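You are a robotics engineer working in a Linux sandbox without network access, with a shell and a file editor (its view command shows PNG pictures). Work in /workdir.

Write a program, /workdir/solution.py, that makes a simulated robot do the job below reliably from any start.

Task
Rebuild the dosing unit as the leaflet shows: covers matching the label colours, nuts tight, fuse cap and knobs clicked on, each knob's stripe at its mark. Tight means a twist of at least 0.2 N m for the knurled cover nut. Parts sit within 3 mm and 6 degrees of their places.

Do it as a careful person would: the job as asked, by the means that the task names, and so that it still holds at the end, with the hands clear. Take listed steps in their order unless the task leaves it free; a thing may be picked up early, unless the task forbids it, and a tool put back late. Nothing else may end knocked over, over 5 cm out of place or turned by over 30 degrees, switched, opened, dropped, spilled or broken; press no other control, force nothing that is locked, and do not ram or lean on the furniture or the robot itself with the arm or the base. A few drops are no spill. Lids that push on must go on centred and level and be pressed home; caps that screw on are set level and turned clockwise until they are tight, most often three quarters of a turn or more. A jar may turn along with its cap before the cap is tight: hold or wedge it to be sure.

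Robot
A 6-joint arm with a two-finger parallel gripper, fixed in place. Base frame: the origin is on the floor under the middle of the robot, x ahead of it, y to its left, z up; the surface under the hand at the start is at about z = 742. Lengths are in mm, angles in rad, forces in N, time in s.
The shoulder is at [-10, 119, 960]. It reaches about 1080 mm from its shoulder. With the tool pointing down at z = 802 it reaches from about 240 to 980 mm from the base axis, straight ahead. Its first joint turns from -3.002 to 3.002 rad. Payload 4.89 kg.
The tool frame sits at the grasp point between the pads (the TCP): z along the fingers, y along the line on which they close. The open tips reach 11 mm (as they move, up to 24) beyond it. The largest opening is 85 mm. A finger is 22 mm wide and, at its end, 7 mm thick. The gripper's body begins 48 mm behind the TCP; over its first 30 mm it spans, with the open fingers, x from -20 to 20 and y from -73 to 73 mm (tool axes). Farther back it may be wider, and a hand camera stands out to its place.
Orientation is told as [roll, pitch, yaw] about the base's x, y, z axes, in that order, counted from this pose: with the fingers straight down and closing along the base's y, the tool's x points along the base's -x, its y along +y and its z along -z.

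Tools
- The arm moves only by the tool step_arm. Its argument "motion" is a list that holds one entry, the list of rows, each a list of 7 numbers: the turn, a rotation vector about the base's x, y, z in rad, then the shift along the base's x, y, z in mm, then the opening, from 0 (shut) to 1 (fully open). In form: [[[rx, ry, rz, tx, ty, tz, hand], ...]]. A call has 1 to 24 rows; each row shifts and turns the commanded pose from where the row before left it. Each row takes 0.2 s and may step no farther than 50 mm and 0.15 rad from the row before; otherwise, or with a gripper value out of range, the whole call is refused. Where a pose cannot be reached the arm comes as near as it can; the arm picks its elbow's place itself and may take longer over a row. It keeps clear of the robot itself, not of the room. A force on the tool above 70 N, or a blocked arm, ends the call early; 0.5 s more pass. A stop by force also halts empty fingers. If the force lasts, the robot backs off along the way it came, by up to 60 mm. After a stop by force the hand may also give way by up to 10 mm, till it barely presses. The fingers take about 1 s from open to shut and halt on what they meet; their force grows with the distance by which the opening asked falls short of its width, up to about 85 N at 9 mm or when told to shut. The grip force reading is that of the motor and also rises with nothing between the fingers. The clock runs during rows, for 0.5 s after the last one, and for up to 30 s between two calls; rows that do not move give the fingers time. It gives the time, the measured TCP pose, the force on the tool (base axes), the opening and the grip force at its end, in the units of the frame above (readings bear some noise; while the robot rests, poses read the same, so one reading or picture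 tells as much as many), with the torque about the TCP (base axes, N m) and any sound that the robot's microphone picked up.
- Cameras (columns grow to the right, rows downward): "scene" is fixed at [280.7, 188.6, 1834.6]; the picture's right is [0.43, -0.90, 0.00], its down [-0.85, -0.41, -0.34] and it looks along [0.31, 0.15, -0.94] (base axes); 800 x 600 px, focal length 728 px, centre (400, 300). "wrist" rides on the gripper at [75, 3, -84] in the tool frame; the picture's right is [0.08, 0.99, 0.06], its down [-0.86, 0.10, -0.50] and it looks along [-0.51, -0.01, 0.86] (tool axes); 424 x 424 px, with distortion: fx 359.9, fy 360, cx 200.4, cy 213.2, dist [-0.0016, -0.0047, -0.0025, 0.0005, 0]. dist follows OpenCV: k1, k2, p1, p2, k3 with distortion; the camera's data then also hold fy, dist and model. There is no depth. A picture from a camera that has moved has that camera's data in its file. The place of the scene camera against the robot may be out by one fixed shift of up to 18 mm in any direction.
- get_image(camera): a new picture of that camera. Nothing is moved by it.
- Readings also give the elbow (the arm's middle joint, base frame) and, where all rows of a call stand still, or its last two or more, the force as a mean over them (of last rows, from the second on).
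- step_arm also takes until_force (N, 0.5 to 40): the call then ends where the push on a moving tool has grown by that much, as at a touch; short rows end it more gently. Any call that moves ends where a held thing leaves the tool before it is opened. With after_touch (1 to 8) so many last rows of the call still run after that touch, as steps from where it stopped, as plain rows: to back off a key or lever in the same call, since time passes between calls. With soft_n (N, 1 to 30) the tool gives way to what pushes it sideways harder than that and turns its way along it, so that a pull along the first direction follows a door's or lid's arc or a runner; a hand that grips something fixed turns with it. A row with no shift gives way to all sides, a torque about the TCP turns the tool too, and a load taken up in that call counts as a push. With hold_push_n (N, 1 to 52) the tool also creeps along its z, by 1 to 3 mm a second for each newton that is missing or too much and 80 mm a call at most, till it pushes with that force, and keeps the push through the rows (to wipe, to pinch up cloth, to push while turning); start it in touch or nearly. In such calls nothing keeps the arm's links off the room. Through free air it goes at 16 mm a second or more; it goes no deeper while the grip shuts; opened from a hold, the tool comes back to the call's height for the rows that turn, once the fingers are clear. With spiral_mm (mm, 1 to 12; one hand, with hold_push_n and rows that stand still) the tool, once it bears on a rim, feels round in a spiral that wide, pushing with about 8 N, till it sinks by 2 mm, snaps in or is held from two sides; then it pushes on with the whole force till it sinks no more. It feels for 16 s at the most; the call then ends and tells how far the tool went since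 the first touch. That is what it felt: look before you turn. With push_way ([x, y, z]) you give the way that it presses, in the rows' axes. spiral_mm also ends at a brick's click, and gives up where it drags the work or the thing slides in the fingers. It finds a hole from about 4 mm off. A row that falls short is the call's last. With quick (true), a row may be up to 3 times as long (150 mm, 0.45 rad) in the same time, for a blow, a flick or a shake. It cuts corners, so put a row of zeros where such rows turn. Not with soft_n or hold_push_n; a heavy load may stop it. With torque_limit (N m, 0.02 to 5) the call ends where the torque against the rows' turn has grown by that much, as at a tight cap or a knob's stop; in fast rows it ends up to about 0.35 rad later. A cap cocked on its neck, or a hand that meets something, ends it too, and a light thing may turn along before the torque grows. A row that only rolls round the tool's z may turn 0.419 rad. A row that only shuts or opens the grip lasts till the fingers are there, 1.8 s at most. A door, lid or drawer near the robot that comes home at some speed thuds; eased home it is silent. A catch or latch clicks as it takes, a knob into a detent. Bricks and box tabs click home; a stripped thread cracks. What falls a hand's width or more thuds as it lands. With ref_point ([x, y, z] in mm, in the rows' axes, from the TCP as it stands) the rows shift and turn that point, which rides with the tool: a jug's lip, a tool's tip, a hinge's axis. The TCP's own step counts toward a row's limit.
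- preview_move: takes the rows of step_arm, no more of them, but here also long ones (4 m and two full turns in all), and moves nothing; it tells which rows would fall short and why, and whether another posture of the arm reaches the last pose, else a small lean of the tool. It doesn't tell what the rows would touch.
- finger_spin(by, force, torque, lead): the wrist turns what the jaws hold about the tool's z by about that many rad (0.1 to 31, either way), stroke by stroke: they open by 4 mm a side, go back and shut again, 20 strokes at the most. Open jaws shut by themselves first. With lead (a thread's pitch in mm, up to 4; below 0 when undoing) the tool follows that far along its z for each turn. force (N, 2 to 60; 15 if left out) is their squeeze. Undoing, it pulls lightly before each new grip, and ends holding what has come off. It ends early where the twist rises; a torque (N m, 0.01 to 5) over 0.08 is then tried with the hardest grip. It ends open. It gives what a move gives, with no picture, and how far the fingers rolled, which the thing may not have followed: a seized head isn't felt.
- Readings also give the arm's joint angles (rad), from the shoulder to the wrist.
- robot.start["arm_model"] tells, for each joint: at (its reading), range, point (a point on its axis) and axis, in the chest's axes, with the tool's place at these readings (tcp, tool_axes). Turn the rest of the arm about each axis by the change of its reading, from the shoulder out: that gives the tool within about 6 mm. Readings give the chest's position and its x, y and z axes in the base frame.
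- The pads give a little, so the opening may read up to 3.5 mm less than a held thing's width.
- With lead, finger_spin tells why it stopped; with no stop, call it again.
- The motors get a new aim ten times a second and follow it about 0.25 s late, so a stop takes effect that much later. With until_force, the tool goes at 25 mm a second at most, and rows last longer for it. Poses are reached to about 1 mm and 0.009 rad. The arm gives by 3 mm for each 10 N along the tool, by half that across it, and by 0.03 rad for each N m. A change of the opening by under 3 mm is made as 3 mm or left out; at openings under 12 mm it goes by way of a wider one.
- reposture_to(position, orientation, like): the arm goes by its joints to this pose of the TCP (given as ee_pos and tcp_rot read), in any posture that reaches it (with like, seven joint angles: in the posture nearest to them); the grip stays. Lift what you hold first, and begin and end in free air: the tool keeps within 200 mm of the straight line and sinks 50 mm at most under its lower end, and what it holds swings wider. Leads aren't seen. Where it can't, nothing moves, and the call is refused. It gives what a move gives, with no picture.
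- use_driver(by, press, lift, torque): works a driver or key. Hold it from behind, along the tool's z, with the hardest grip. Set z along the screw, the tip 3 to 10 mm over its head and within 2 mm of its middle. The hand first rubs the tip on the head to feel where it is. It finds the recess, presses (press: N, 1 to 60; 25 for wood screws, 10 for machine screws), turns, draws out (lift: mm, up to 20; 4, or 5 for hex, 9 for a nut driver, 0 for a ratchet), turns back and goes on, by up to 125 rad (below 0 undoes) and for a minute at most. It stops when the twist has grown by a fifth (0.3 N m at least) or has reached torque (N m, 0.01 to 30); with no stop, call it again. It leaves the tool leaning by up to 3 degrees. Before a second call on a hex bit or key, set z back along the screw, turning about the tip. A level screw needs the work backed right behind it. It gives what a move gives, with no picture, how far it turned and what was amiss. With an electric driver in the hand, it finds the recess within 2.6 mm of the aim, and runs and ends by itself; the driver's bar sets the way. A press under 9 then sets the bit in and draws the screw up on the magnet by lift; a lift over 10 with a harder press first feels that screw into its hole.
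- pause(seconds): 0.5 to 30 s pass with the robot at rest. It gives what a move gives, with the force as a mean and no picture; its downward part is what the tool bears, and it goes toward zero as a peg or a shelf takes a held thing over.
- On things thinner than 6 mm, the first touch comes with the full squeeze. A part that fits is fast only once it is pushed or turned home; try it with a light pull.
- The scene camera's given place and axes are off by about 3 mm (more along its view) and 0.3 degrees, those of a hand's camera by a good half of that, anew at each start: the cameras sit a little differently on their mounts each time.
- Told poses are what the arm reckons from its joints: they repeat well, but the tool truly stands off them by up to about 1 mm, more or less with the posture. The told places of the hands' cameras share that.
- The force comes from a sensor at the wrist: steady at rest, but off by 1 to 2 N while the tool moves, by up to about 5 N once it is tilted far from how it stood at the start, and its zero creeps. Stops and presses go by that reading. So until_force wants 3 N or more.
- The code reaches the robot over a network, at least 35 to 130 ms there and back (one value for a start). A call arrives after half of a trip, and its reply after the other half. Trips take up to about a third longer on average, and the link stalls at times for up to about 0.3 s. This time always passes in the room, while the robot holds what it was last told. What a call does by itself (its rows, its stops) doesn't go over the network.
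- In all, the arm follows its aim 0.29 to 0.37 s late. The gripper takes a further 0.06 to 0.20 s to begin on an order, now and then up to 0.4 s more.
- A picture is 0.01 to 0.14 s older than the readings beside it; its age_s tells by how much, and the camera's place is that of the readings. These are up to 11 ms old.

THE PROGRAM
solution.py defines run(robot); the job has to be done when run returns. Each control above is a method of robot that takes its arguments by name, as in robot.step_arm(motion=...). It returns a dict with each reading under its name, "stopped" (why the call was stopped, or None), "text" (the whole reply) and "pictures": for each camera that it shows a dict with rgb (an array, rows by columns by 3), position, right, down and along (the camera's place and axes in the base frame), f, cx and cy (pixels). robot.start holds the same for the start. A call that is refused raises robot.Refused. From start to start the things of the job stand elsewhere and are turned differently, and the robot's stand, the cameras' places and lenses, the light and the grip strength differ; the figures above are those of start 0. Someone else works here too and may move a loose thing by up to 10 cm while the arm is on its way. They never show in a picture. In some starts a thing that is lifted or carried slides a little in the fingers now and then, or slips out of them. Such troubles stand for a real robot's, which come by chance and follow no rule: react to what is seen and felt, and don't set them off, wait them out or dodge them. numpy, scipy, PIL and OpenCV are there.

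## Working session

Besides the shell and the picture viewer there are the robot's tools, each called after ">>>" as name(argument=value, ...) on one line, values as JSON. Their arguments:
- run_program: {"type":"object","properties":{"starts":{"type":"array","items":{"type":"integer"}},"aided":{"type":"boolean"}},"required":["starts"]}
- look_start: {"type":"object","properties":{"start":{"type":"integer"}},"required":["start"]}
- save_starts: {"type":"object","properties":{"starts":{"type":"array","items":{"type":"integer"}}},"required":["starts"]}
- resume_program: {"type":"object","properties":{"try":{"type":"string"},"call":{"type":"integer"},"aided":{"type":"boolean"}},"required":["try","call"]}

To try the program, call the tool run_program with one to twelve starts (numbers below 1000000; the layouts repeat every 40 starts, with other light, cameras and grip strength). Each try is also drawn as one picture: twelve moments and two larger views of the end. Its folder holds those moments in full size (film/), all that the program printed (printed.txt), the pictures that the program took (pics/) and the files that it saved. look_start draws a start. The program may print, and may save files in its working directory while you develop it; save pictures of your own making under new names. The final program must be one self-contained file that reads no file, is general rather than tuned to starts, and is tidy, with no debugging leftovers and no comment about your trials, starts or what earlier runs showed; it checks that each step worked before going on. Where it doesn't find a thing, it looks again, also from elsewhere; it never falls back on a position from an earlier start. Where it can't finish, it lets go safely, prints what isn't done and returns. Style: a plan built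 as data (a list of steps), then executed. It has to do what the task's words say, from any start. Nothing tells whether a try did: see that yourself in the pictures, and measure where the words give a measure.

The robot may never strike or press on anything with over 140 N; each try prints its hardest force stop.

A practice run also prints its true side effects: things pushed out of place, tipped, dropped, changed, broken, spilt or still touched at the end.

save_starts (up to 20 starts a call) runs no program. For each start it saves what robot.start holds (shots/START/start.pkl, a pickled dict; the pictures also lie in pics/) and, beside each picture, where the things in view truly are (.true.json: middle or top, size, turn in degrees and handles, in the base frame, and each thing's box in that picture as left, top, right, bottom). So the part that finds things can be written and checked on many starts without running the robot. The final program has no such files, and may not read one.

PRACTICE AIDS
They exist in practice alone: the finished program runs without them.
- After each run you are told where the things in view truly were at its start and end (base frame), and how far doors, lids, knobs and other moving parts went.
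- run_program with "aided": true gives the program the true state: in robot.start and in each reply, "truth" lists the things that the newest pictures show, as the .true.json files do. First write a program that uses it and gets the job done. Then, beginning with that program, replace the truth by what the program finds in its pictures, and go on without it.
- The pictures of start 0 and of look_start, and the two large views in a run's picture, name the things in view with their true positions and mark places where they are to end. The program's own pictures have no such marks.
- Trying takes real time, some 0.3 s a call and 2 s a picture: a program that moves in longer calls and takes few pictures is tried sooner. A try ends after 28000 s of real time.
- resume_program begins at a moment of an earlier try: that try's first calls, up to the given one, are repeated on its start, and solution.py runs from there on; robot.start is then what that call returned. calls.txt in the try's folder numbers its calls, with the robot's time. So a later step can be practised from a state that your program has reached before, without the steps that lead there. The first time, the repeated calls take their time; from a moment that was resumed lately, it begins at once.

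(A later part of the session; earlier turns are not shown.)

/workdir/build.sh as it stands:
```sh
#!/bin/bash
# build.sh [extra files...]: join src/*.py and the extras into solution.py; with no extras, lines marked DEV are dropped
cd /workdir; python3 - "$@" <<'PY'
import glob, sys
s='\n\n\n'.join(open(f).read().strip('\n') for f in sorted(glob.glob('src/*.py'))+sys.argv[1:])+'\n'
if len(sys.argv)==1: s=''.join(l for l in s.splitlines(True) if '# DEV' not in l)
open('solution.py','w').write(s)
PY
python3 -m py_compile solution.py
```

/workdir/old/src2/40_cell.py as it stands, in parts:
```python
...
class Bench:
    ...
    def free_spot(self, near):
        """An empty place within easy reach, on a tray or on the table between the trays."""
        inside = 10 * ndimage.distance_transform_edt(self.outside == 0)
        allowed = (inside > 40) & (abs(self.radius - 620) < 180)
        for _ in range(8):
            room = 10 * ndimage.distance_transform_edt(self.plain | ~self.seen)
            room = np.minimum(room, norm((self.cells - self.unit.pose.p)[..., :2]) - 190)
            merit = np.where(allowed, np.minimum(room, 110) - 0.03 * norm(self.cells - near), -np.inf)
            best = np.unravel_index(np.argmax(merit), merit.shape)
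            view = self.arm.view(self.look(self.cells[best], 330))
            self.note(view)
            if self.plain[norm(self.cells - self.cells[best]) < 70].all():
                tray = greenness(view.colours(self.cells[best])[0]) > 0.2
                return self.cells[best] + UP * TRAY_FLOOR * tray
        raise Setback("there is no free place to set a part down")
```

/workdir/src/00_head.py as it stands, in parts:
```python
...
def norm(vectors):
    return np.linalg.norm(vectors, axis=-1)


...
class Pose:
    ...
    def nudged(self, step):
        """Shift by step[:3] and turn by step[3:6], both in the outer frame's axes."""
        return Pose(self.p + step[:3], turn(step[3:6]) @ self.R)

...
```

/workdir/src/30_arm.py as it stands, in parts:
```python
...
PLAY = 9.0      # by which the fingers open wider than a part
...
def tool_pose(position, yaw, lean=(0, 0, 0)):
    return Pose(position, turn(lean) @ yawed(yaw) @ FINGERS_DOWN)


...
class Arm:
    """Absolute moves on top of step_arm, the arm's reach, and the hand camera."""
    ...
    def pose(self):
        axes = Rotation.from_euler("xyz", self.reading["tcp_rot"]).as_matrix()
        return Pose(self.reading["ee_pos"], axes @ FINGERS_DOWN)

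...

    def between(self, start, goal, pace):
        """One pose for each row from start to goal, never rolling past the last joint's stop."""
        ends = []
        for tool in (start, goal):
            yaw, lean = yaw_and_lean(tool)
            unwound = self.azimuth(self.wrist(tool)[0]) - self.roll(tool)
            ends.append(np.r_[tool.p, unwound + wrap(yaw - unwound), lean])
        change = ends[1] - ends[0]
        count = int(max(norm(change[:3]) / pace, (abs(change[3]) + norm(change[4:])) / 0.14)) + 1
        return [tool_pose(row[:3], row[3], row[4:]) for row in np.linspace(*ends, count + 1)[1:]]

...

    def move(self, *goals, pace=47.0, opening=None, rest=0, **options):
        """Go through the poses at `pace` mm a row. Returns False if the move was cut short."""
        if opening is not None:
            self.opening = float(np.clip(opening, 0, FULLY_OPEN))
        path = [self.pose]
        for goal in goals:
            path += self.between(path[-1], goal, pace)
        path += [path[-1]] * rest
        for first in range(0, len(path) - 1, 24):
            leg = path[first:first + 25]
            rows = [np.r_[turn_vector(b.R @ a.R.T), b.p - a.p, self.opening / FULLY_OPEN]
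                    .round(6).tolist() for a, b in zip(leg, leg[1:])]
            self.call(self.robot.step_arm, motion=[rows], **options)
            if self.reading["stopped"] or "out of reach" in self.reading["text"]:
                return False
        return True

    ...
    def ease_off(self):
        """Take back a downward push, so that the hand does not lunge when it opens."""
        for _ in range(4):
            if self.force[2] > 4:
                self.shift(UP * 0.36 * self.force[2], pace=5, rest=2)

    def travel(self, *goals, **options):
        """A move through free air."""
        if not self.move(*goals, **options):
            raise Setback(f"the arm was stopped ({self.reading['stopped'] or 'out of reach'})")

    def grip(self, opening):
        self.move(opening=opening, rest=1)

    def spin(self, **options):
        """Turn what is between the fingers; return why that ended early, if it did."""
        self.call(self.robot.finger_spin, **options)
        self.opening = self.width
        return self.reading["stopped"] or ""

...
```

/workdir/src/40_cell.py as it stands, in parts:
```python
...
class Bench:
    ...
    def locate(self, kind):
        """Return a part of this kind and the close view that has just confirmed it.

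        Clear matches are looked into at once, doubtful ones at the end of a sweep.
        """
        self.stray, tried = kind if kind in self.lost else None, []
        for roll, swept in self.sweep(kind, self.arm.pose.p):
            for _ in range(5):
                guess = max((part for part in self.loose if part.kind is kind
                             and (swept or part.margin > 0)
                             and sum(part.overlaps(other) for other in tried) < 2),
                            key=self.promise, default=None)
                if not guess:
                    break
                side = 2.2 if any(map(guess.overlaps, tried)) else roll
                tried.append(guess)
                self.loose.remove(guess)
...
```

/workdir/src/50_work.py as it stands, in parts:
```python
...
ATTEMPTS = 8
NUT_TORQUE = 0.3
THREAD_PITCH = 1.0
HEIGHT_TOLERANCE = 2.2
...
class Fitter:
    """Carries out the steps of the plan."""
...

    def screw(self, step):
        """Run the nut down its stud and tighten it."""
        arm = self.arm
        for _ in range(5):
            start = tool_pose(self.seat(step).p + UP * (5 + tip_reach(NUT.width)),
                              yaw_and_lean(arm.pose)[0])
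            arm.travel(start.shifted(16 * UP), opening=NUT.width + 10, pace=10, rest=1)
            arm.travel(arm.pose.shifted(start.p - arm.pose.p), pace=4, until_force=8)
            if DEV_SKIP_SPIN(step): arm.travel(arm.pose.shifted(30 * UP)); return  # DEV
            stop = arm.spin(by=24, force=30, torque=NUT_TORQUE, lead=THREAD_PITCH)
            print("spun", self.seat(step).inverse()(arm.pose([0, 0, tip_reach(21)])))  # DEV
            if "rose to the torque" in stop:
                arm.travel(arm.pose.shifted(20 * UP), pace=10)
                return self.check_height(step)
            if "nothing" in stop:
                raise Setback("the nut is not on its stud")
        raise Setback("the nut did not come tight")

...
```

```bash
cd /workdir && cat src/00_head.py | head -120; sed -n 1,200p src/10_shapes.py | grep -n -A12 "^COVERS\|^def cover\|^NUT"
```

```text
"""Rebuild the dosing unit: tubes, hubs, covers, nuts, fuse, fuse cap and knobs.

Things are found by fitting the outlines of simple solid models to the hand camera's
pictures. Lengths are in mm, angles in rad; model lengths are nominal and are multiplied
by the scale that is measured on the unit.
"""
from copy import copy
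from dataclasses import dataclass, replace
from functools import cached_property, lru_cache
from itertools import permutations, product

import cv2
import numpy as np
from scipy import ndimage
from scipy.linalg import block_diag
from scipy.spatial.transform import Rotation

# ------------------------------------------------------------------------------ geometry

UP = np.array([0.0, 0.0, 1.0])
FINGERS_DOWN = np.diag([-1.0, 1.0, -1.0])


def turn(vector):
    return cv2.Rodrigues(np.asarray(vector, float))[0]


def turn_vector(matrix):
    return Rotation.from_matrix(matrix).as_rotvec()


def yawed(angle):
    return turn(UP * angle)


def wrap(angle, period=2 * np.pi):
    return (angle + period / 2) % period - period / 2


def heading(angle):
    return np.array([np.cos(angle), np.sin(angle), 0.0])


def bearing(vector):
    return np.arctan2(vector[1], vector[0])


def norm(vectors):
    return np.linalg.norm(vectors, axis=-1)


def unit_vector(vectors):
    return vectors / np.maximum(norm(vectors), 1e-9)[..., None]


def at_height(point, z):
    return np.array([point[0], point[1], z], float)


class Pose:
    """A rigid transform; `a @ b` chains two of them and `a(points)` applies one."""

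    def __init__(self, p=(0, 0, 0), R=np.eye(3)):
        self.p, self.R = np.array(p, float), np.array(R, float)

    def __call__(self, points):
        return np.asarray(points, float) @ self.R.T + self.p

    def __matmul__(self, other):
        return Pose(self(other.p), self.R @ other.R)

    def inverse(self):
        return Pose(-self.p @ self.R, self.R.T)

    def shifted(self, offset):
        return Pose(self.p + offset, self.R)

    def raised_to(self, z):
        return Pose(at_height(self.p, z), self.R)

    def nudged(self, step):
        """Shift by step[:3] and turn by step[3:6], both in the outer frame's axes."""
        return Pose(self.p + step[:3], turn(step[3:6]) @ self.R)

    @property
    def yaw(self):
        return bearing(self.R[:, 0])

    @property
    def tilt(self):
        return np.arccos(np.clip(self.R[2, 2], -1, 1))
99:def cover_shape(colour):
100-    solids = [(cylinder(36.6, 0, 4.7, corners=48), colour), (box(-46, 46, -8, 8, 0, 4.7), colour),
101-              (cylinder(12, 5, 21), colour), (disc(11.8, 20.8), "face")]
102-    for x in (-STUD_RADIUS, STUD_RADIUS):
103-        solids += [(cylinder(9.5, 0, 4.7, x), colour), (disc(3.4, 4.7, x, 0, 12), "face")]
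104-    return Shape(solids)
105-
106-
107-def nut_shape():
108-    return Shape([(cylinder(11, 0.4, 13), "chrome"),
109-                  *((disc(10.9, z), "steel") for z in (0.2, 13.2)),
110-                  *((disc(3.2, z, corners=16), "hole") for z in (0.1, 13.3))])
111-
--
151:COVERS = {colour: Kind(f"{colour} cover", cover_shape(colour), level=3, fold=2, radius=55.5,
152-                       height=21.5, hold=(0, 0, 7.5), width=24, threshold=0.45, tilts=(147, 180))
153-          for colour in ("red", "blue", "yellow")}
154:NUT = Kind("nut", nut_shape(), level=13.2, radius=11, height=13.5,
155-           hold=(0, 0, 1.3), width=22, tilts=(90,), reversible=True, greys=(75, 255))
156-FUSE = Kind("fuse", fuse_shape(), level=37.5, radius=5.2, height=37.5, hold=(0, 0, 26),
157-            width=10.3, threshold=0.65, tilts=(90,), reversible=True, greys=(120, 255))
158-CAP = Kind("fuse cap", cap_shape(), level=27.9, radius=14, height=28.8,
159-           hold=(0, 0, 12), width=28, threshold=0.5, tilts=(90, 180), greys=(70, 255))
160-KNOB = Kind("knob", knob_shape(), level=16.4, fold=1, radius=12, height=16.7,
161-            hold=(0, 0, 2.5), width=24, tilts=(90, 180), greys=(0, 72))
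162-
163-
164-@dataclass(eq=False)
165-class Thing:
166-    kind: Kind
```

```bash
cd /workdir && cp -r src old/src6 && cat dev/ed.py && python3 - <<'E'
import re
p='src/30_arm.py'; s=open(p).read()
def sub(a,b):
    global s
    assert s.count(a)==1,(a,s.count(a)); s=s.replace(a,b)
sub('''    @property
    def load(self):''','''    @property
    def twist(self):
        """The torque against a clockwise turn of the hand about the vertical."""
        return self.reading["moment"][2]

    @property
    def load(self):''')
sub('def between(self, start, goal, pace):','def between(self, start, goal, pace, swing=0.14):')
sub('norm(change[4:])) / 0.14)) + 1','norm(change[4:])) / swing)) + 1')
sub('''    def move(self, *goals, pace=47.0, opening=None, rest=0, **options):
        """Go through the poses at `pace` mm a row. Returns False if the move was cut short."""''',
'''    def move(self, *goals, pace=47.0, swing=0.14, opening=None, rest=0, **options):
        """Go through the poses at `pace` mm and `swing` rad a row. Returns False if cut short."""''')
sub('self.between(path[-1], goal, pace)','self.between(path[-1], goal, pace, swing)')
open(p,'w').write(s)
p='src/50_work.py'; s=open(p).read()
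sub('NUT_TORQUE = 0.3\n','SNUG_TORQUE, TIGHT_TORQUE = 0.08, 0.3\nHOLD_DOWN = 20\n')
sub('''    def screw(self, step):''','''    def tighten(self):
        """Give the snug nut a slow last turn, bearing down on it so that the unit stays put.

        Returns whether it came tight.
        """
        arm, zero = self.arm, self.arm.twist
        arm.travel(arm.pose.nudged([0, 0, 0, 0, 0, 0.95]), rest=2)
        arm.grip(0)
        arm.move(rest=5, hold_push_n=HOLD_DOWN)
        print("before", zero, arm.twist)  # DEV
        arm.move(arm.pose.nudged([0, 0, 0, 0, 0, -0.95]), swing=0.04, hold_push_n=HOLD_DOWN,
                 torque_limit=TIGHT_TORQUE + max(zero - arm.twist, 0))
        print("after", arm.twist, arm.reading["stopped"])  # DEV
        tight = arm.twist - zero > 0.25
        arm.ease_off()
        arm.grip(arm.width + PLAY)
        return tight

    def screw(self, step):''')
sub('torque=NUT_TORQUE, lead','torque=SNUG_TORQUE, lead')
sub('if "rose to the torque" in stop:','if "rose to the torque" in stop and self.tighten():')
open(p,'w').write(s)
E
grep -n "between(" src/*.py
cat > dev/x_tight.py <<'E'
import pickle as _pk
def run(robot):
    st0 = _pk.load(open('/workdir/runs/027_start2021/log.pkl','rb'))['log'][0]['reply']
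    class R:
        start=st0; Refused=robot.Refused
        def __getattr__(s,name):
            def call(**kw):
                r=getattr(robot,name)(**kw)
                n=min([t for t in r['truth'] if 'nut' in t['name']],key=lambda t:np.linalg.norm(np.subtract(t['centre'],r['ee_pos']))); u=[t for t in r['truth'] if 'unit' in t['name']][0]
                print(f"{name[:6]} t{r['time_s']} hand {np.degrees(r['tcp_rot'][2]):.0f} u{u['yaw']:.1f} {u['centre'][:2]} rel {n['yaw']-u['yaw']:.0f}", r['ee_pos'],r['width'],'F',r['contact_force'],'M',r['moment'][2], r.get('heard') or '', (r['stopped'] or '')[:60])
                return r
            return call
    f=Fitter.__new__(Fitter); f.arm=Arm(R()); f.arm.reading=robot.start; f.arm.opening=f.arm.width
    f.arm.spin(by=24, force=30, torque=SNUG_TORQUE, lead=THREAD_PITCH)
    print(f.tighten())
    print(f.tighten())
E
./build.sh dev/x_tight.py
```

```text
def sub(f, a, b):
    f = F(f); s=open(f).read(); assert s.count(a)==1, (f,a,s.count(a)); open(f,'w').write(s.replace(a,b))
def between(f, a, b, new):
    f = F(f); s=open(f).read(); assert s.count(a)==1, (f,a,s.count(a)); i=s.index(a); j=s.index(b,i+1) if b else len(s); open(f,'w').write(s[:i]+new+s[j:])
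def F(f):
    import glob
    return glob.glob(f'/workdir/src/{f:02d}_*')[0] if isinstance(f,int) else f
src/30_arm.py:130:    def between(self, start, goal, pace, swing=0.14):
src/30_arm.py:154:            path += self.between(path[-1], goal, pace, swing)
src/40_cell.py:81:        arm.travel(first, *map(self.cruising, arm.between(first, last, 44)), opening=opening)
```

>>> resume_program(try="027_start2021", call=286, aided=true)

```text
start 2021: the program ran to its end; ended at 814 s after 11 calls; force stops 0; side effects: the hand isn't clear of dosing tube0; picture: runs/030_start2021/film.png
truly, at the start (base frame, mm): white dosing unit middle [569.0, 370.0, 796.0], turned -1.0 degrees; cream squeeze tube middle [716.0, 551.0, 765.0], turned 143.0 degrees; orange roller hub middle [607.0, 548.0, 767.0], turned 3.0 degrees; red pump cover middle [600.0, 623.0, 765.0], turned -82.0 degrees; cream squeeze tube middle [739.0, 666.0, 765.0], turned -8.0 degrees; orange roller hub middle [578.0, 750.0, 767.0], turned 152.0 degrees; blue pump cover middle [756.0, 72.0, 765.0], turned 82.0 degrees; cream squeeze tube middle [652.0, 89.0, 765.0], turned 54.0 degrees; orange roller hub middle [754.0, -29.0, 767.0], turned 8.0 degrees; yellow pump cover middle [658.0, 727.0, 765.0], turned 150.0 degrees; ceramic fuse middle [552.0, -38.0, 773.0], turned 162.0 degrees; knurled cover nut middle [580.0, 695.0, 761.0], turned -24.0 degrees; knurled cover nut middle [528.0, 639.0, 761.0], turned 75.0 degrees; black speed knob middle [667.0, -6.0, 762.0], turned 82.0 degrees; knurled cover nut middle [532.0, 595.0, 761.0], turned -114.0 degrees; knurled cover nut middle [557.0, 110.0, 761.0], turned 6.0 degrees
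truly, at the end (base frame, mm): white dosing unit middle [568.0, 371.0, 796.0], turned -1.0 degrees; cream squeeze tube middle [473.0, 394.0, 821.0], turned -2.0 degrees; red pump cover middle [474.0, 406.0, 836.0], turned -1.0 degrees; cream squeeze tube middle [665.0, 389.0, 821.0], turned -1.0 degrees; blue pump cover middle [569.0, 403.0, 836.0], turned 179.0 degrees; cream squeeze tube middle [569.0, 392.0, 821.0], turned -2.0 degrees; yellow pump cover middle [664.0, 401.0, 836.0], turned 179.0 degrees; ceramic fuse middle [552.0, -38.0, 773.0], turned 162.0 degrees; knurled cover nut middle [580.0, 695.0, 761.0], turned -24.0 degrees; knurled cover nut middle [528.0, 639.0, 761.0], turned 75.0 degrees; black speed knob middle [667.0, -6.0, 762.0], turned 82.0 degrees; knurled cover nut middle [532.0, 595.0, 761.0], turned -114.0 degrees; knurled cover nut middle [434.0, 429.0, 837.0], turned 159.0 degrees; black speed knob middle [642.0, -60.0, 762.0], turned -138.0 degrees; knurled cover nut middle [579.0, 25.0, 761.0], turned -145.0 degrees; black speed knob middle [602.0, -5.0, 762.0], turned 178.0 degrees
finger t795.8 hand -23 u-2.0 [568.0, 371.0] rel 159 [434.2, 429.7, 861.0] 32.4 F [0.1, -0.3, 0.0] M -0.01  the twist at the wrist rose to the torque asked for
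step_a t798.4 hand 32 u-2.0 [568.0, 371.0] rel 159 [434.2, 429.7, 861.0] 32.4 F [0.1, 0.0, 0.0] M 0.0  
step_a t800.0 hand 31 u-2.0 [568.0, 371.0] rel 159 [434.2, 429.6, 861.1] 21.3 F [-0.7, 0.7, 0.1] M 0.09  
step_a t801.7 hand 31 u-2.0 [568.0, 371.0] rel 159 [434.2, 429.6, 861.0] 21.3 F [-3.2, -3.0, 18.4] M -0.14  
before -0.01 -0.14
step_a t803.9 hand 22 u-1.0 [568.0, 371.0] rel 158 [435.0, 429.6, 860.5] 20.1 F [-0.6, -0.5, 1.8] M -0.45  stopped in row 6: the torque grew by the amount asked; the c
after -0.45 stopped in row 6: the torque grew by the amount asked; the commanded pose is now the measured one
step_a t805.2 hand 23 u-1.0 [568.0, 371.0] rel 159 [435.0, 429.6, 860.5] 29.1 F [-0.2, -0.1, 0.3] M -0.01  
False
step_a t807.7 hand 77 u-1.0 [568.0, 371.0] rel 159 [435.0, 429.6, 860.5] 29.1 F [0.1, -0.5, -0.4] M -0.02  
step_a t809.1 hand 77 u-1.0 [568.0, 371.0] rel 159 [434.7, 429.8, 860.6] 21.3 F [0.5, 1.2, -0.6] M -0.01  
step_a t810.8 hand 77 u-2.0 [568.0, 371.0] rel 160 [434.9, 429.8, 860.6] 21.3 F [-5.4, -3.5, 20.2] M -0.01  
before -0.01 -0.01
step_a t812.9 hand 69 u-2.0 [568.0, 371.0] rel 160 [434.9, 430.5, 859.8] 20.1 F [-0.7, 0.4, 2.2] M -0.43  stopped in row 6: the torque grew by the amount asked; the c
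after -0.43 stopped in row 6: the torque grew by the amount asked; the commanded pose is now the measured one
step_a t814.1 hand 70 u-1.0 [568.0, 371.0] rel 160 [434.8, 430.3, 859.6] 29.1 F [-0.3, -0.1, -0.1] M 0.0  
False
```

>>> resume_program(try="027_start2021", call=340, aided=true)

```text
start 2021: the program ran to its end; ended at 1220 s after 11 calls; force stops 0; side effects: the hand isn't clear of dosing cover1; picture: runs/031_start2021/film.png
truly, at the start (base frame, mm): white dosing unit middle [569.0, 370.0, 796.0], turned -1.0 degrees; cream squeeze tube middle [716.0, 551.0, 765.0], turned 143.0 degrees; orange roller hub middle [607.0, 548.0, 767.0], turned 3.0 degrees; red pump cover middle [600.0, 623.0, 765.0], turned -82.0 degrees; cream squeeze tube middle [739.0, 666.0, 765.0], turned -8.0 degrees; orange roller hub middle [578.0, 750.0, 767.0], turned 152.0 degrees; blue pump cover middle [756.0, 72.0, 765.0], turned 82.0 degrees; cream squeeze tube middle [652.0, 89.0, 765.0], turned 54.0 degrees; orange roller hub middle [754.0, -29.0, 767.0], turned 8.0 degrees; yellow pump cover middle [658.0, 727.0, 765.0], turned 150.0 degrees; ceramic fuse middle [552.0, -38.0, 773.0], turned 162.0 degrees; knurled cover nut middle [580.0, 695.0, 761.0], turned -24.0 degrees; knurled cover nut middle [528.0, 639.0, 761.0], turned 75.0 degrees; black speed knob middle [667.0, -6.0, 762.0], turned 82.0 degrees; knurled cover nut middle [532.0, 595.0, 761.0], turned -114.0 degrees; knurled cover nut middle [557.0, 110.0, 761.0], turned 6.0 degrees
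truly, at the end (base frame, mm): white dosing unit middle [565.0, 369.0, 796.0], turned -3.0 degrees; cream squeeze tube middle [471.0, 395.0, 821.0], turned -3.0 degrees; red pump cover middle [472.0, 406.0, 836.0], turned -3.0 degrees; cream squeeze tube middle [663.0, 384.0, 821.0], turned -3.0 degrees; blue pump cover middle [567.0, 401.0, 836.0], turned 177.0 degrees; cream squeeze tube middle [567.0, 390.0, 821.0], turned -3.0 degrees; yellow pump cover middle [662.0, 396.0, 836.0], turned 177.0 degrees; knurled cover nut middle [580.0, 695.0, 761.0], turned -24.0 degrees; knurled cover nut middle [528.0, 639.0, 761.0], turned 75.0 degrees; black speed knob middle [667.0, -6.0, 762.0], turned 82.0 degrees; knurled cover nut middle [529.0, 426.0, 837.0], turned 66.0 degrees; knurled cover nut middle [433.0, 431.0, 837.0], turned 144.0 degrees; black speed knob middle [642.0, -60.0, 762.0], turned -138.0 degrees; knurled cover nut middle [510.0, 381.0, 837.0], turned 117.0 degrees; black speed knob middle [602.0, -5.0, 762.0], turned 178.0 degrees; grey fuse cap middle [701.0, -76.0, 768.0], turned -175.0 degrees
finger t1202.2 hand -25 u-3.0 [565.0, 369.0] rel 82 [528.3, 425.2, 860.7] 32.4 F [-0.1, -0.3, -0.5] M -0.01  the twist at the wrist rose to the torque asked for
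step_a t1204.8 hand 30 u-3.0 [565.0, 369.0] rel 82 [528.3, 425.1, 860.7] 32.4 F [-0.2, -0.2, 0.5] M 0.0  
step_a t1206.1 hand 30 u-3.0 [565.0, 369.0] rel 82 [528.3, 425.2, 860.8] 20.7 F [-0.9, -1.0, 1.3] M 0.06  
step_a t1207.9 hand 30 u-3.0 [565.0, 369.0] rel 82 [528.2, 425.1, 860.7] 20.7 F [-4.7, -2.2, 17.6] M 0.14  
before -0.01 0.14
step_a t1210.2 hand 17 u-3.0 [565.0, 369.0] rel 69 [528.8, 425.7, 860.6] 20.7 F [-0.4, 0.7, 1.6] M -0.21  stopped in row 7: the torque grew by the amount asked; the c
after -0.21 stopped in row 7: the torque grew by the amount asked; the commanded pose is now the measured one
step_a t1211.4 hand 18 u-3.0 [565.0, 369.0] rel 69 [528.8, 425.7, 860.6] 29.7 F [-0.1, 0.4, -0.3] M -0.02  
False
step_a t1214.0 hand 73 u-3.0 [565.0, 369.0] rel 69 [528.9, 425.7, 860.7] 29.7 F [-0.2, 0.1, -0.1] M 0.0  
step_a t1215.5 hand 72 u-3.0 [565.0, 369.0] rel 69 [528.9, 425.7, 860.8] 20.7 F [-0.4, -0.2, -0.3] M -0.09  
step_a t1217.2 hand 72 u-3.0 [565.0, 369.0] rel 69 [528.9, 425.7, 860.8] 20.7 F [-5.6, -2.9, 22.1] M -0.06  
before -0.02 -0.06
step_a t1218.7 hand 67 u-3.0 [565.0, 369.0] rel 69 [529.0, 426.0, 860.4] 20.4 F [0.5, -0.7, 1.2] M -0.44  stopped in row 4: the torque grew by the amount asked; the c
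after -0.44 stopped in row 4: the torque grew by the amount asked; the commanded pose is now the measured one
step_a t1219.9 hand 68 u-3.0 [565.0, 369.0] rel 69 [529.0, 426.0, 860.4] 29.1 F [0.3, 0.2, -0.6] M -0.03  
False
```

```bash
cd /workdir && ./build.sh; tail -3 runs/028_start2021/printed.txt | cut -c1-900; grep AUDIT runs/027_start202[12]/printed.txt | grep nut | cut -c40-260
```

```text
grip-121/-166/u0 M-0.01 F0 [435.1, 427.2, 857.3] [2.7, -1.9, 0.4] 20.1  |push-121/-166/u0 M-0.02 F26 [435.1, 427.2, 857.3] [-2.9, -5.3, 25.5] 20.1  |-124/-169/u0 M0.03 F25  |-126/-171/u0 M0.03 F25  |-129/-174/u0 M0.04 F26  |-132/-177/u0 M0.07 F24  |-135/180/u0 M0.09 F24  |-137/178/u0 M0.11 F26  |-140/175/u0 M0.13 F21  |-140/175/u0 M-0.09 F28  |-141/175/u0 M0.08 F21  |-141/175/u0 M0.02 F25  |-141/175/u0 M-0.04 F26  |-141/174/u0 M0.05 F24  |ease-141/174/u0 M-0.1 F7 [437.8, 422.0, 856.9] [-1.8, 1.5, 7.1] 20.1  |
grip-121/174/u0 M-0.1 F-0 [433.7, 428.5, 858.7] [2.7, -0.2, -0.1] 21.9  |push-121/174/u0 M-0.09 F26 [433.5, 428.6, 858.6] [-1.7, -5.3, 26.2] 21.9  |-123/172/u0 M0.19 F23  |-126/169/u0 M0.19 F24  |-128/166/u0 M0.31 F27  |-131/164/u0 M0.4 F24  |-134/163/u0 M0.42 F26  |-137/162/u0 M0.4 F23  |-140/162/u0 M0.32 F24  |-140/162/u0 M0.15 F25  |-140/162/u0 M0.11 F24  |-140/162/u0 M0.09 F24  |-140/162/u0 M0.1 F25  |-140/162/u0 M0.09 F25  |ease-140/162/u0 M0.21 F7 [436.5, 424.0, 857.7] [-2.3, 4.3, 7.4] 21.6  |
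grip-121/162/u0 M0.28 F0 [435.1, 427.5, 858.9] [2.4, -0.5, 0.2] 21.6  |push-120/162/u0 M0.0 F23 [434.9, 427.6, 858.9] [-0.9, -5.1, 23.2] 21.6  |-123/160/u0 M0.51 F25  |-125/157/u0 M0.54 F25  |-128/155/u0 M0.59 F26  |-131/153/u0 M0.65 F22  |-134/153/u0 M0.61 F24  |-137/152/u0 M0.61 F25  |-139/152/u0 M0.57 F23  |-140/152/u0 M0.43 F23  |-140/152/u0 M0.4 F23  |-140/151/u0 M0.23 F24  |-140/151/u0 M0.22 F21  |-141/151/u0 M0.26 F23  |ease-141/151/u0 M0.11 F6 [438.6, 422.8, 857.7] [-1.1, 4.6, 6.3] 21.9  |
ar nut of the left pump ('nut', 837.0, 129.0) ('nut', 837.0, 129.0) 0.01 [-0.09, 0.06, 0.06, 0.13, 0.32] -4.9
ont nut of the left pump ('tube', 821.0, -18.0) ('tube', 821.0, -18.0) -0.32 [0.34] -0.5
ar nut of the middle pump ('nut', 837.0, 39.0) ('nut', 837.0, 39.0) -0.02 [0.36] -0.7
ont nut of the middle pump ('nut', 837.0, 87.0) ('nut', 837.0, 81.0) 0.05 [-0.09, -0.07, -0.02, -0.07, -0.05, -0.11, 0.12, 0.08, 0.29] -9.9
ar nut of the right pump ('nut', 837.0, 127.0) ('nut', 837.0, 127.0) -0.08 [0.4] -0.6
ont nut of the right pump ('tube', 821.0, -19.0) ('tube', 821.0, -19.0) 0.05 [0.04, 0.23] -2.3
ar nut of the left pump ('nut', 818.0, 59.0) ('nut', 818.0, 58.0) 0.13 [0.06, 0.21, 0.17, 0.37] -3.8
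ont nut of the left pump ('nut', 818.0, -64.0) ('nut', 818.0, -65.0) 0.19 [0.38] -0.7
ar nut of the middle pump ('nut', 818.0, -118.0) ('nut', 818.0, -119.0) 0.02 [0.42] -0.4
ont nut of the middle pump ('tube', 802.0, 22.0) ('tube', 802.0, 22.0) 0.19 [0.05, 0.32] -2.0
ar nut of the right pump ('nut', 818.0, -38.0) ('nut', 818.0, -38.0) -0.14 [0.17, 0.16, 0.08, 0.14, 0.21, 0.25] -6.4
ont nut of the right pump ('tube', 802.0, 22.0) ('tube', 802.0, 22.0) -0.06 [0.2, 0.16, 0.23] -3.0
```

```bash
cd /workdir && python3 - <<'E'
import pickle, numpy as np, glob
out=[]
for f in sorted(glob.glob('runs/*/log.pkl')):
    try: L=pickle.load(open(f,'rb'))['log']
    except Exception: continue
    for a,b in zip(L,L[1:]):
        if b['call']=='finger_spin' and 'rose' in (b['reply']['stopped'] or '') and 'truth' in b['reply']:
            def rel(r):
                n=[t for t in r['truth'] if 'nut' in t['name'] and np.linalg.norm(np.subtract(t['centre'][:2],r['ee_pos'][:2]))<8]; u=[t for t in r['truth'] if 'unit' in t['name']]
                return (n[0]['yaw']-u[0]['yaw'], u[0]['yaw']) if n and u else None
            x,y=rel(a['reply']),rel(b['reply'])
            if x and y:
                extra=((x[0]-y[0])-np.degrees(b['reply']['fingers rolled'])+180)%360-180
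                out.append((f[5:-8],b['kw']['torque'],round(b['reply']['fingers rolled'],1),round(extra),round(y[1]-x[1])))
print(len(out)); print(' '.join(f"{o[0][:3]}:{o[0][9:]}/{o[1]}/{o[2]}/{o[3]}/{o[4]}" for o in out))
E
```

```text
48
008:0/0.3/10.3/2/0 009:1000/0.3/8.7/2/0 009:1000/0.3/8.7/11/0 009:1000/0.3/11.4/-7/0 009:1000/0.3/8.7/-1/0 009:1001/0.3/3.2/18/0 009:1001/0.3/2.5/37/0 009:1005/0.3/14.8/35/0 009:1005/0.3/0.3/13/0 009:1005/0.3/15.0/38/0 009:1005/0.3/15.0/41/0 014:1000/0.3/8.7/21/1 014:1015/0.3/4.0/20/0 016:1002/0.3/12.9/25/0 016:1010/0.3/5.5/-4/0 016:1028/0.3/0.0/11/0 016:1032/0.3/11.8/20/0 018:1004/0.3/5.3/11/0 018:1011/0.3/10.5/5/0 018:1012/0.3/11.4/-10/0 018:1013/0.3/9.9/10/0 018:1014/0.3/5.3/12/0 018:1037/0.3/2.3/12/0 020:1019/0.3/4.4/3/0 020:1020/0.3/10.7/13/0 022:1023/0.3/9.4/21/0 022:1024/0.3/9.8/24/0 022:1026/0.3/2.4/39/0 022:1030/0.3/13.0/22/0 022:1031/0.3/11.7/28/0 022:1033/0.3/13.0/14/0 022:1034/0.3/0.9/1/0 024:1009/0.3/11.6/18/0 024:1023/0.3/11.4/-4/0 024:1027/0.3/4.4/18/0 024:1029/0.3/4.2/0/0 024:1030/0.3/13.0/-5/0 024:1036/0.3/14.7/42/0 024:1038/0.3/5.3/13/0 024:1039/0.3/8.4/28/0 027:2021/0.3/1.4/30/-2 027:2021/0.3/1.5/20/-14 027:2021/0.3/1.4/-5/0 027:2021/0.3/1.4/21/-3 027:2022/0.3/14.8/8/-1 027:2022/0.3/12.6/31/0 027:2022/0.3/14.8/51/0 027:2022/0.3/14.8/-10/0
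```

```bash
cd /workdir && cp old/src6/30_arm.py src/ && cd dev && python3 - <<'E'
from ed import *
sub(30,'''    @property
    def load(self):''','''    @property
    def twist(self):
        """The torque against a clockwise turn of the hand about the vertical."""
        return self.reading["moment"][2]

    @property
    def load(self):''')
sub(50,'SNUG_TORQUE, TIGHT_TORQUE = 0.08, 0.3\nHOLD_DOWN = 20\n','SNUG_TORQUE, TIGHT_TORQUE, AMPLE_TORQUE = 0.08, 0.24, 0.35\nHOLD_DOWN = 20\n')
between(50,'    def tighten(self):','    def screw(self, step):','''    def tighten(self):
        """Edge the snug nut on while reading the torque that it holds; return whether it is tight.

        The hand bears down meanwhile, so that the unit does not turn along.
        """
        arm, zero, torque = self.arm, self.arm.twist, 0.0
        arm.travel(arm.pose.nudged([0, 0, 0, 0, 0, 1]), rest=2)
        arm.grip(0)
        arm.move(rest=5, hold_push_n=HOLD_DOWN)
        seen = [round(arm.twist - zero, 2)]  # DEV
        for _ in range(20):
            arm.move(arm.pose.nudged([0, 0, 0, 0, 0, -0.05]), hold_push_n=HOLD_DOWN)
            torque = max(torque, arm.twist - zero)
            seen.append(round(arm.twist - zero, 2))  # DEV
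            if torque > AMPLE_TORQUE:
                break
        arm.ease_off()
        print("TWISTS", seen, "eased", round(arm.twist - zero, 2), arm.sounds)  # DEV
        arm.grip(arm.width + PLAY)
        return torque > TIGHT_TORQUE

''')
sub(50,'''        for _ in range(5):
            start = tool_pose(''','''        for _ in range(8):
            start = tool_pose(''')
E
cd .. && sed -i "s/print(f\"{name\[:6\]} t{r\['time_s'\]} hand/print(f\"hand/" dev/x_tight.py && ./build.sh dev/x_tight.py
```

```text
(no output)
```

>>> resume_program(try="027_start2021", call=340, aided=true)

```text
start 2021: the program ran to its end; ended at 1231 s after 21 calls; force stops 0; side effects: the hand isn't clear of dosing cover1; picture: runs/032_start2021/film.png
truly, at the start (base frame, mm): white dosing unit middle [569.0, 370.0, 796.0], turned -1.0 degrees; cream squeeze tube middle [716.0, 551.0, 765.0], turned 143.0 degrees; orange roller hub middle [607.0, 548.0, 767.0], turned 3.0 degrees; red pump cover middle [600.0, 623.0, 765.0], turned -82.0 degrees; cream squeeze tube middle [739.0, 666.0, 765.0], turned -8.0 degrees; orange roller hub middle [578.0, 750.0, 767.0], turned 152.0 degrees; blue pump cover middle [756.0, 72.0, 765.0], turned 82.0 degrees; cream squeeze tube middle [652.0, 89.0, 765.0], turned 54.0 degrees; orange roller hub middle [754.0, -29.0, 767.0], turned 8.0 degrees; yellow pump cover middle [658.0, 727.0, 765.0], turned 150.0 degrees; ceramic fuse middle [552.0, -38.0, 773.0], turned 162.0 degrees; knurled cover nut middle [580.0, 695.0, 761.0], turned -24.0 degrees; knurled cover nut middle [528.0, 639.0, 761.0], turned 75.0 degrees; black speed knob middle [667.0, -6.0, 762.0], turned 82.0 degrees; knurled cover nut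 middle [532.0, 595.0, 761.0], turned -114.0 degrees; knurled cover nut middle [557.0, 110.0, 761.0], turned 6.0 degrees
truly, at the end (base frame, mm): white dosing unit middle [565.0, 369.0, 796.0], turned -3.0 degrees; cream squeeze tube middle [471.0, 394.0, 821.0], turned -3.0 degrees; red pump cover middle [471.0, 405.0, 836.0], turned -3.0 degrees; cream squeeze tube middle [662.0, 384.0, 821.0], turned -3.0 degrees; blue pump cover middle [566.0, 401.0, 836.0], turned 177.0 degrees; cream squeeze tube middle [567.0, 390.0, 821.0], turned -3.0 degrees; yellow pump cover middle [662.0, 396.0, 836.0], turned 177.0 degrees; knurled cover nut middle [580.0, 695.0, 761.0], turned -24.0 degrees; knurled cover nut middle [528.0, 639.0, 761.0], turned 75.0 degrees; black speed knob middle [667.0, -6.0, 762.0], turned 82.0 degrees; knurled cover nut middle [528.0, 425.0, 837.0], turned 67.0 degrees; knurled cover nut middle [433.0, 430.0, 837.0], turned 144.0 degrees; black speed knob middle [642.0, -60.0, 762.0], turned -138.0 degrees; knurled cover nut middle [510.0, 381.0, 837.0], turned 117.0 degrees; black speed knob middle [602.0, -5.0, 762.0], turned 178.0 degrees; grey fuse cap middle [701.0, -76.0, 768.0], turned -175.0 degrees
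hand -25 u-3.0 [565.0, 369.0] rel 82 [528.3, 425.2, 860.7] 32.4 F [-0.1, -0.3, -0.5] M -0.01  the twist at the wrist rose to the torque asked for
hand 33 u-3.0 [565.0, 369.0] rel 82 [528.3, 425.2, 860.7] 32.4 F [-0.1, -0.1, 0.1] M -0.03  
hand 33 u-3.0 [565.0, 369.0] rel 82 [528.3, 425.2, 860.8] 20.4 F [0.3, 1.6, 0.0] M 0.11  
hand 33 u-3.0 [565.0, 369.0] rel 82 [528.3, 425.1, 860.7] 20.4 F [-5.1, -4.3, 21.1] M -0.05  
hand 30 u-3.0 [565.0, 369.0] rel 80 [528.3, 425.2, 860.6] 20.4 F [-4.7, -0.9, 18.9] M 0.25  
hand 28 u-3.0 [565.0, 369.0] rel 77 [528.4, 425.3, 860.6] 20.4 F [-4.0, -2.3, 21.7] M 0.26  
hand 25 u-3.0 [565.0, 369.0] rel 74 [528.4, 425.4, 860.6] 20.4 F [-4.8, -4.0, 20.5] M 0.24  
hand 22 u-3.0 [565.0, 369.0] rel 72 [528.6, 425.5, 860.5] 20.4 F [-4.5, -2.5, 22.0] M 0.44  
hand 22 u-3.0 [565.0, 369.0] rel 71 [528.7, 425.6, 860.5] 20.4 F [-0.5, 1.2, 3.1] M 0.32  
hand 22 u-3.0 [565.0, 369.0] rel 71 [528.7, 425.5, 860.4] 20.4 F [-0.9, -1.4, 1.7] M -0.07  
TWISTS [-0.04, 0.26, 0.27, 0.25, 0.45] eased -0.06 
hand 21 u-3.0 [565.0, 369.0] rel 71 [528.7, 425.5, 860.4] 29.1 F [0.3, 0.6, 0.1] M -0.01  
True
hand 78 u-3.0 [565.0, 369.0] rel 71 [528.8, 425.5, 860.5] 29.1 F [0.1, 0.3, -0.2] M -0.03  
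hand 78 u-3.0 [565.0, 369.0] rel 71 [528.8, 425.5, 860.5] 21.3 F [0.0, 0.1, 1.5] M -0.04  
hand 78 u-3.0 [565.0, 369.0] rel 71 [528.7, 425.5, 860.5] 21.3 F [-1.1, -2.9, 18.9] M -0.1  
hand 76 u-3.0 [565.0, 369.0] rel 71 [528.8, 425.6, 860.4] 21.3 F [-3.0, -0.3, 19.3] M 0.18  
hand 73 u-3.0 [565.0, 369.0] rel 71 [528.7, 425.8, 860.2] 20.7 F [-1.1, -0.7, 19.0] M 0.18  
hand 70 u-3.0 [565.0, 369.0] rel 71 [528.8, 425.6, 860.0] 20.4 F [-3.0, -0.2, 21.1] M 0.22  
hand 68 u-3.0 [565.0, 369.0] rel 71 [528.9, 425.9, 859.8] 20.4 F [-3.2, -0.2, 19.6] M 0.39  
hand 68 u-3.0 [565.0, 369.0] rel 71 [529.0, 425.9, 859.7] 20.1 F [0.4, 2.1, 3.9] M 0.01  
hand 67 u-3.0 [565.0, 369.0] rel 70 [528.8, 425.7, 859.7] 20.1 F [2.9, 0.7, 2.8] M 0.06  
TWISTS [-0.09, 0.19, 0.19, 0.23, 0.4] eased 0.07 
hand 67 u-3.0 [565.0, 369.0] rel 70 [528.7, 425.6, 859.7] 29.1 F [-0.1, 0.6, 0.1] M -0.03  
True
```

```bash
cd /workdir && echo 'def DEV_SKIP_SPIN(step): return False' > dev/all.py && ./build.sh dev/wrap.py dev/all.py
```

```text
(no output)
```

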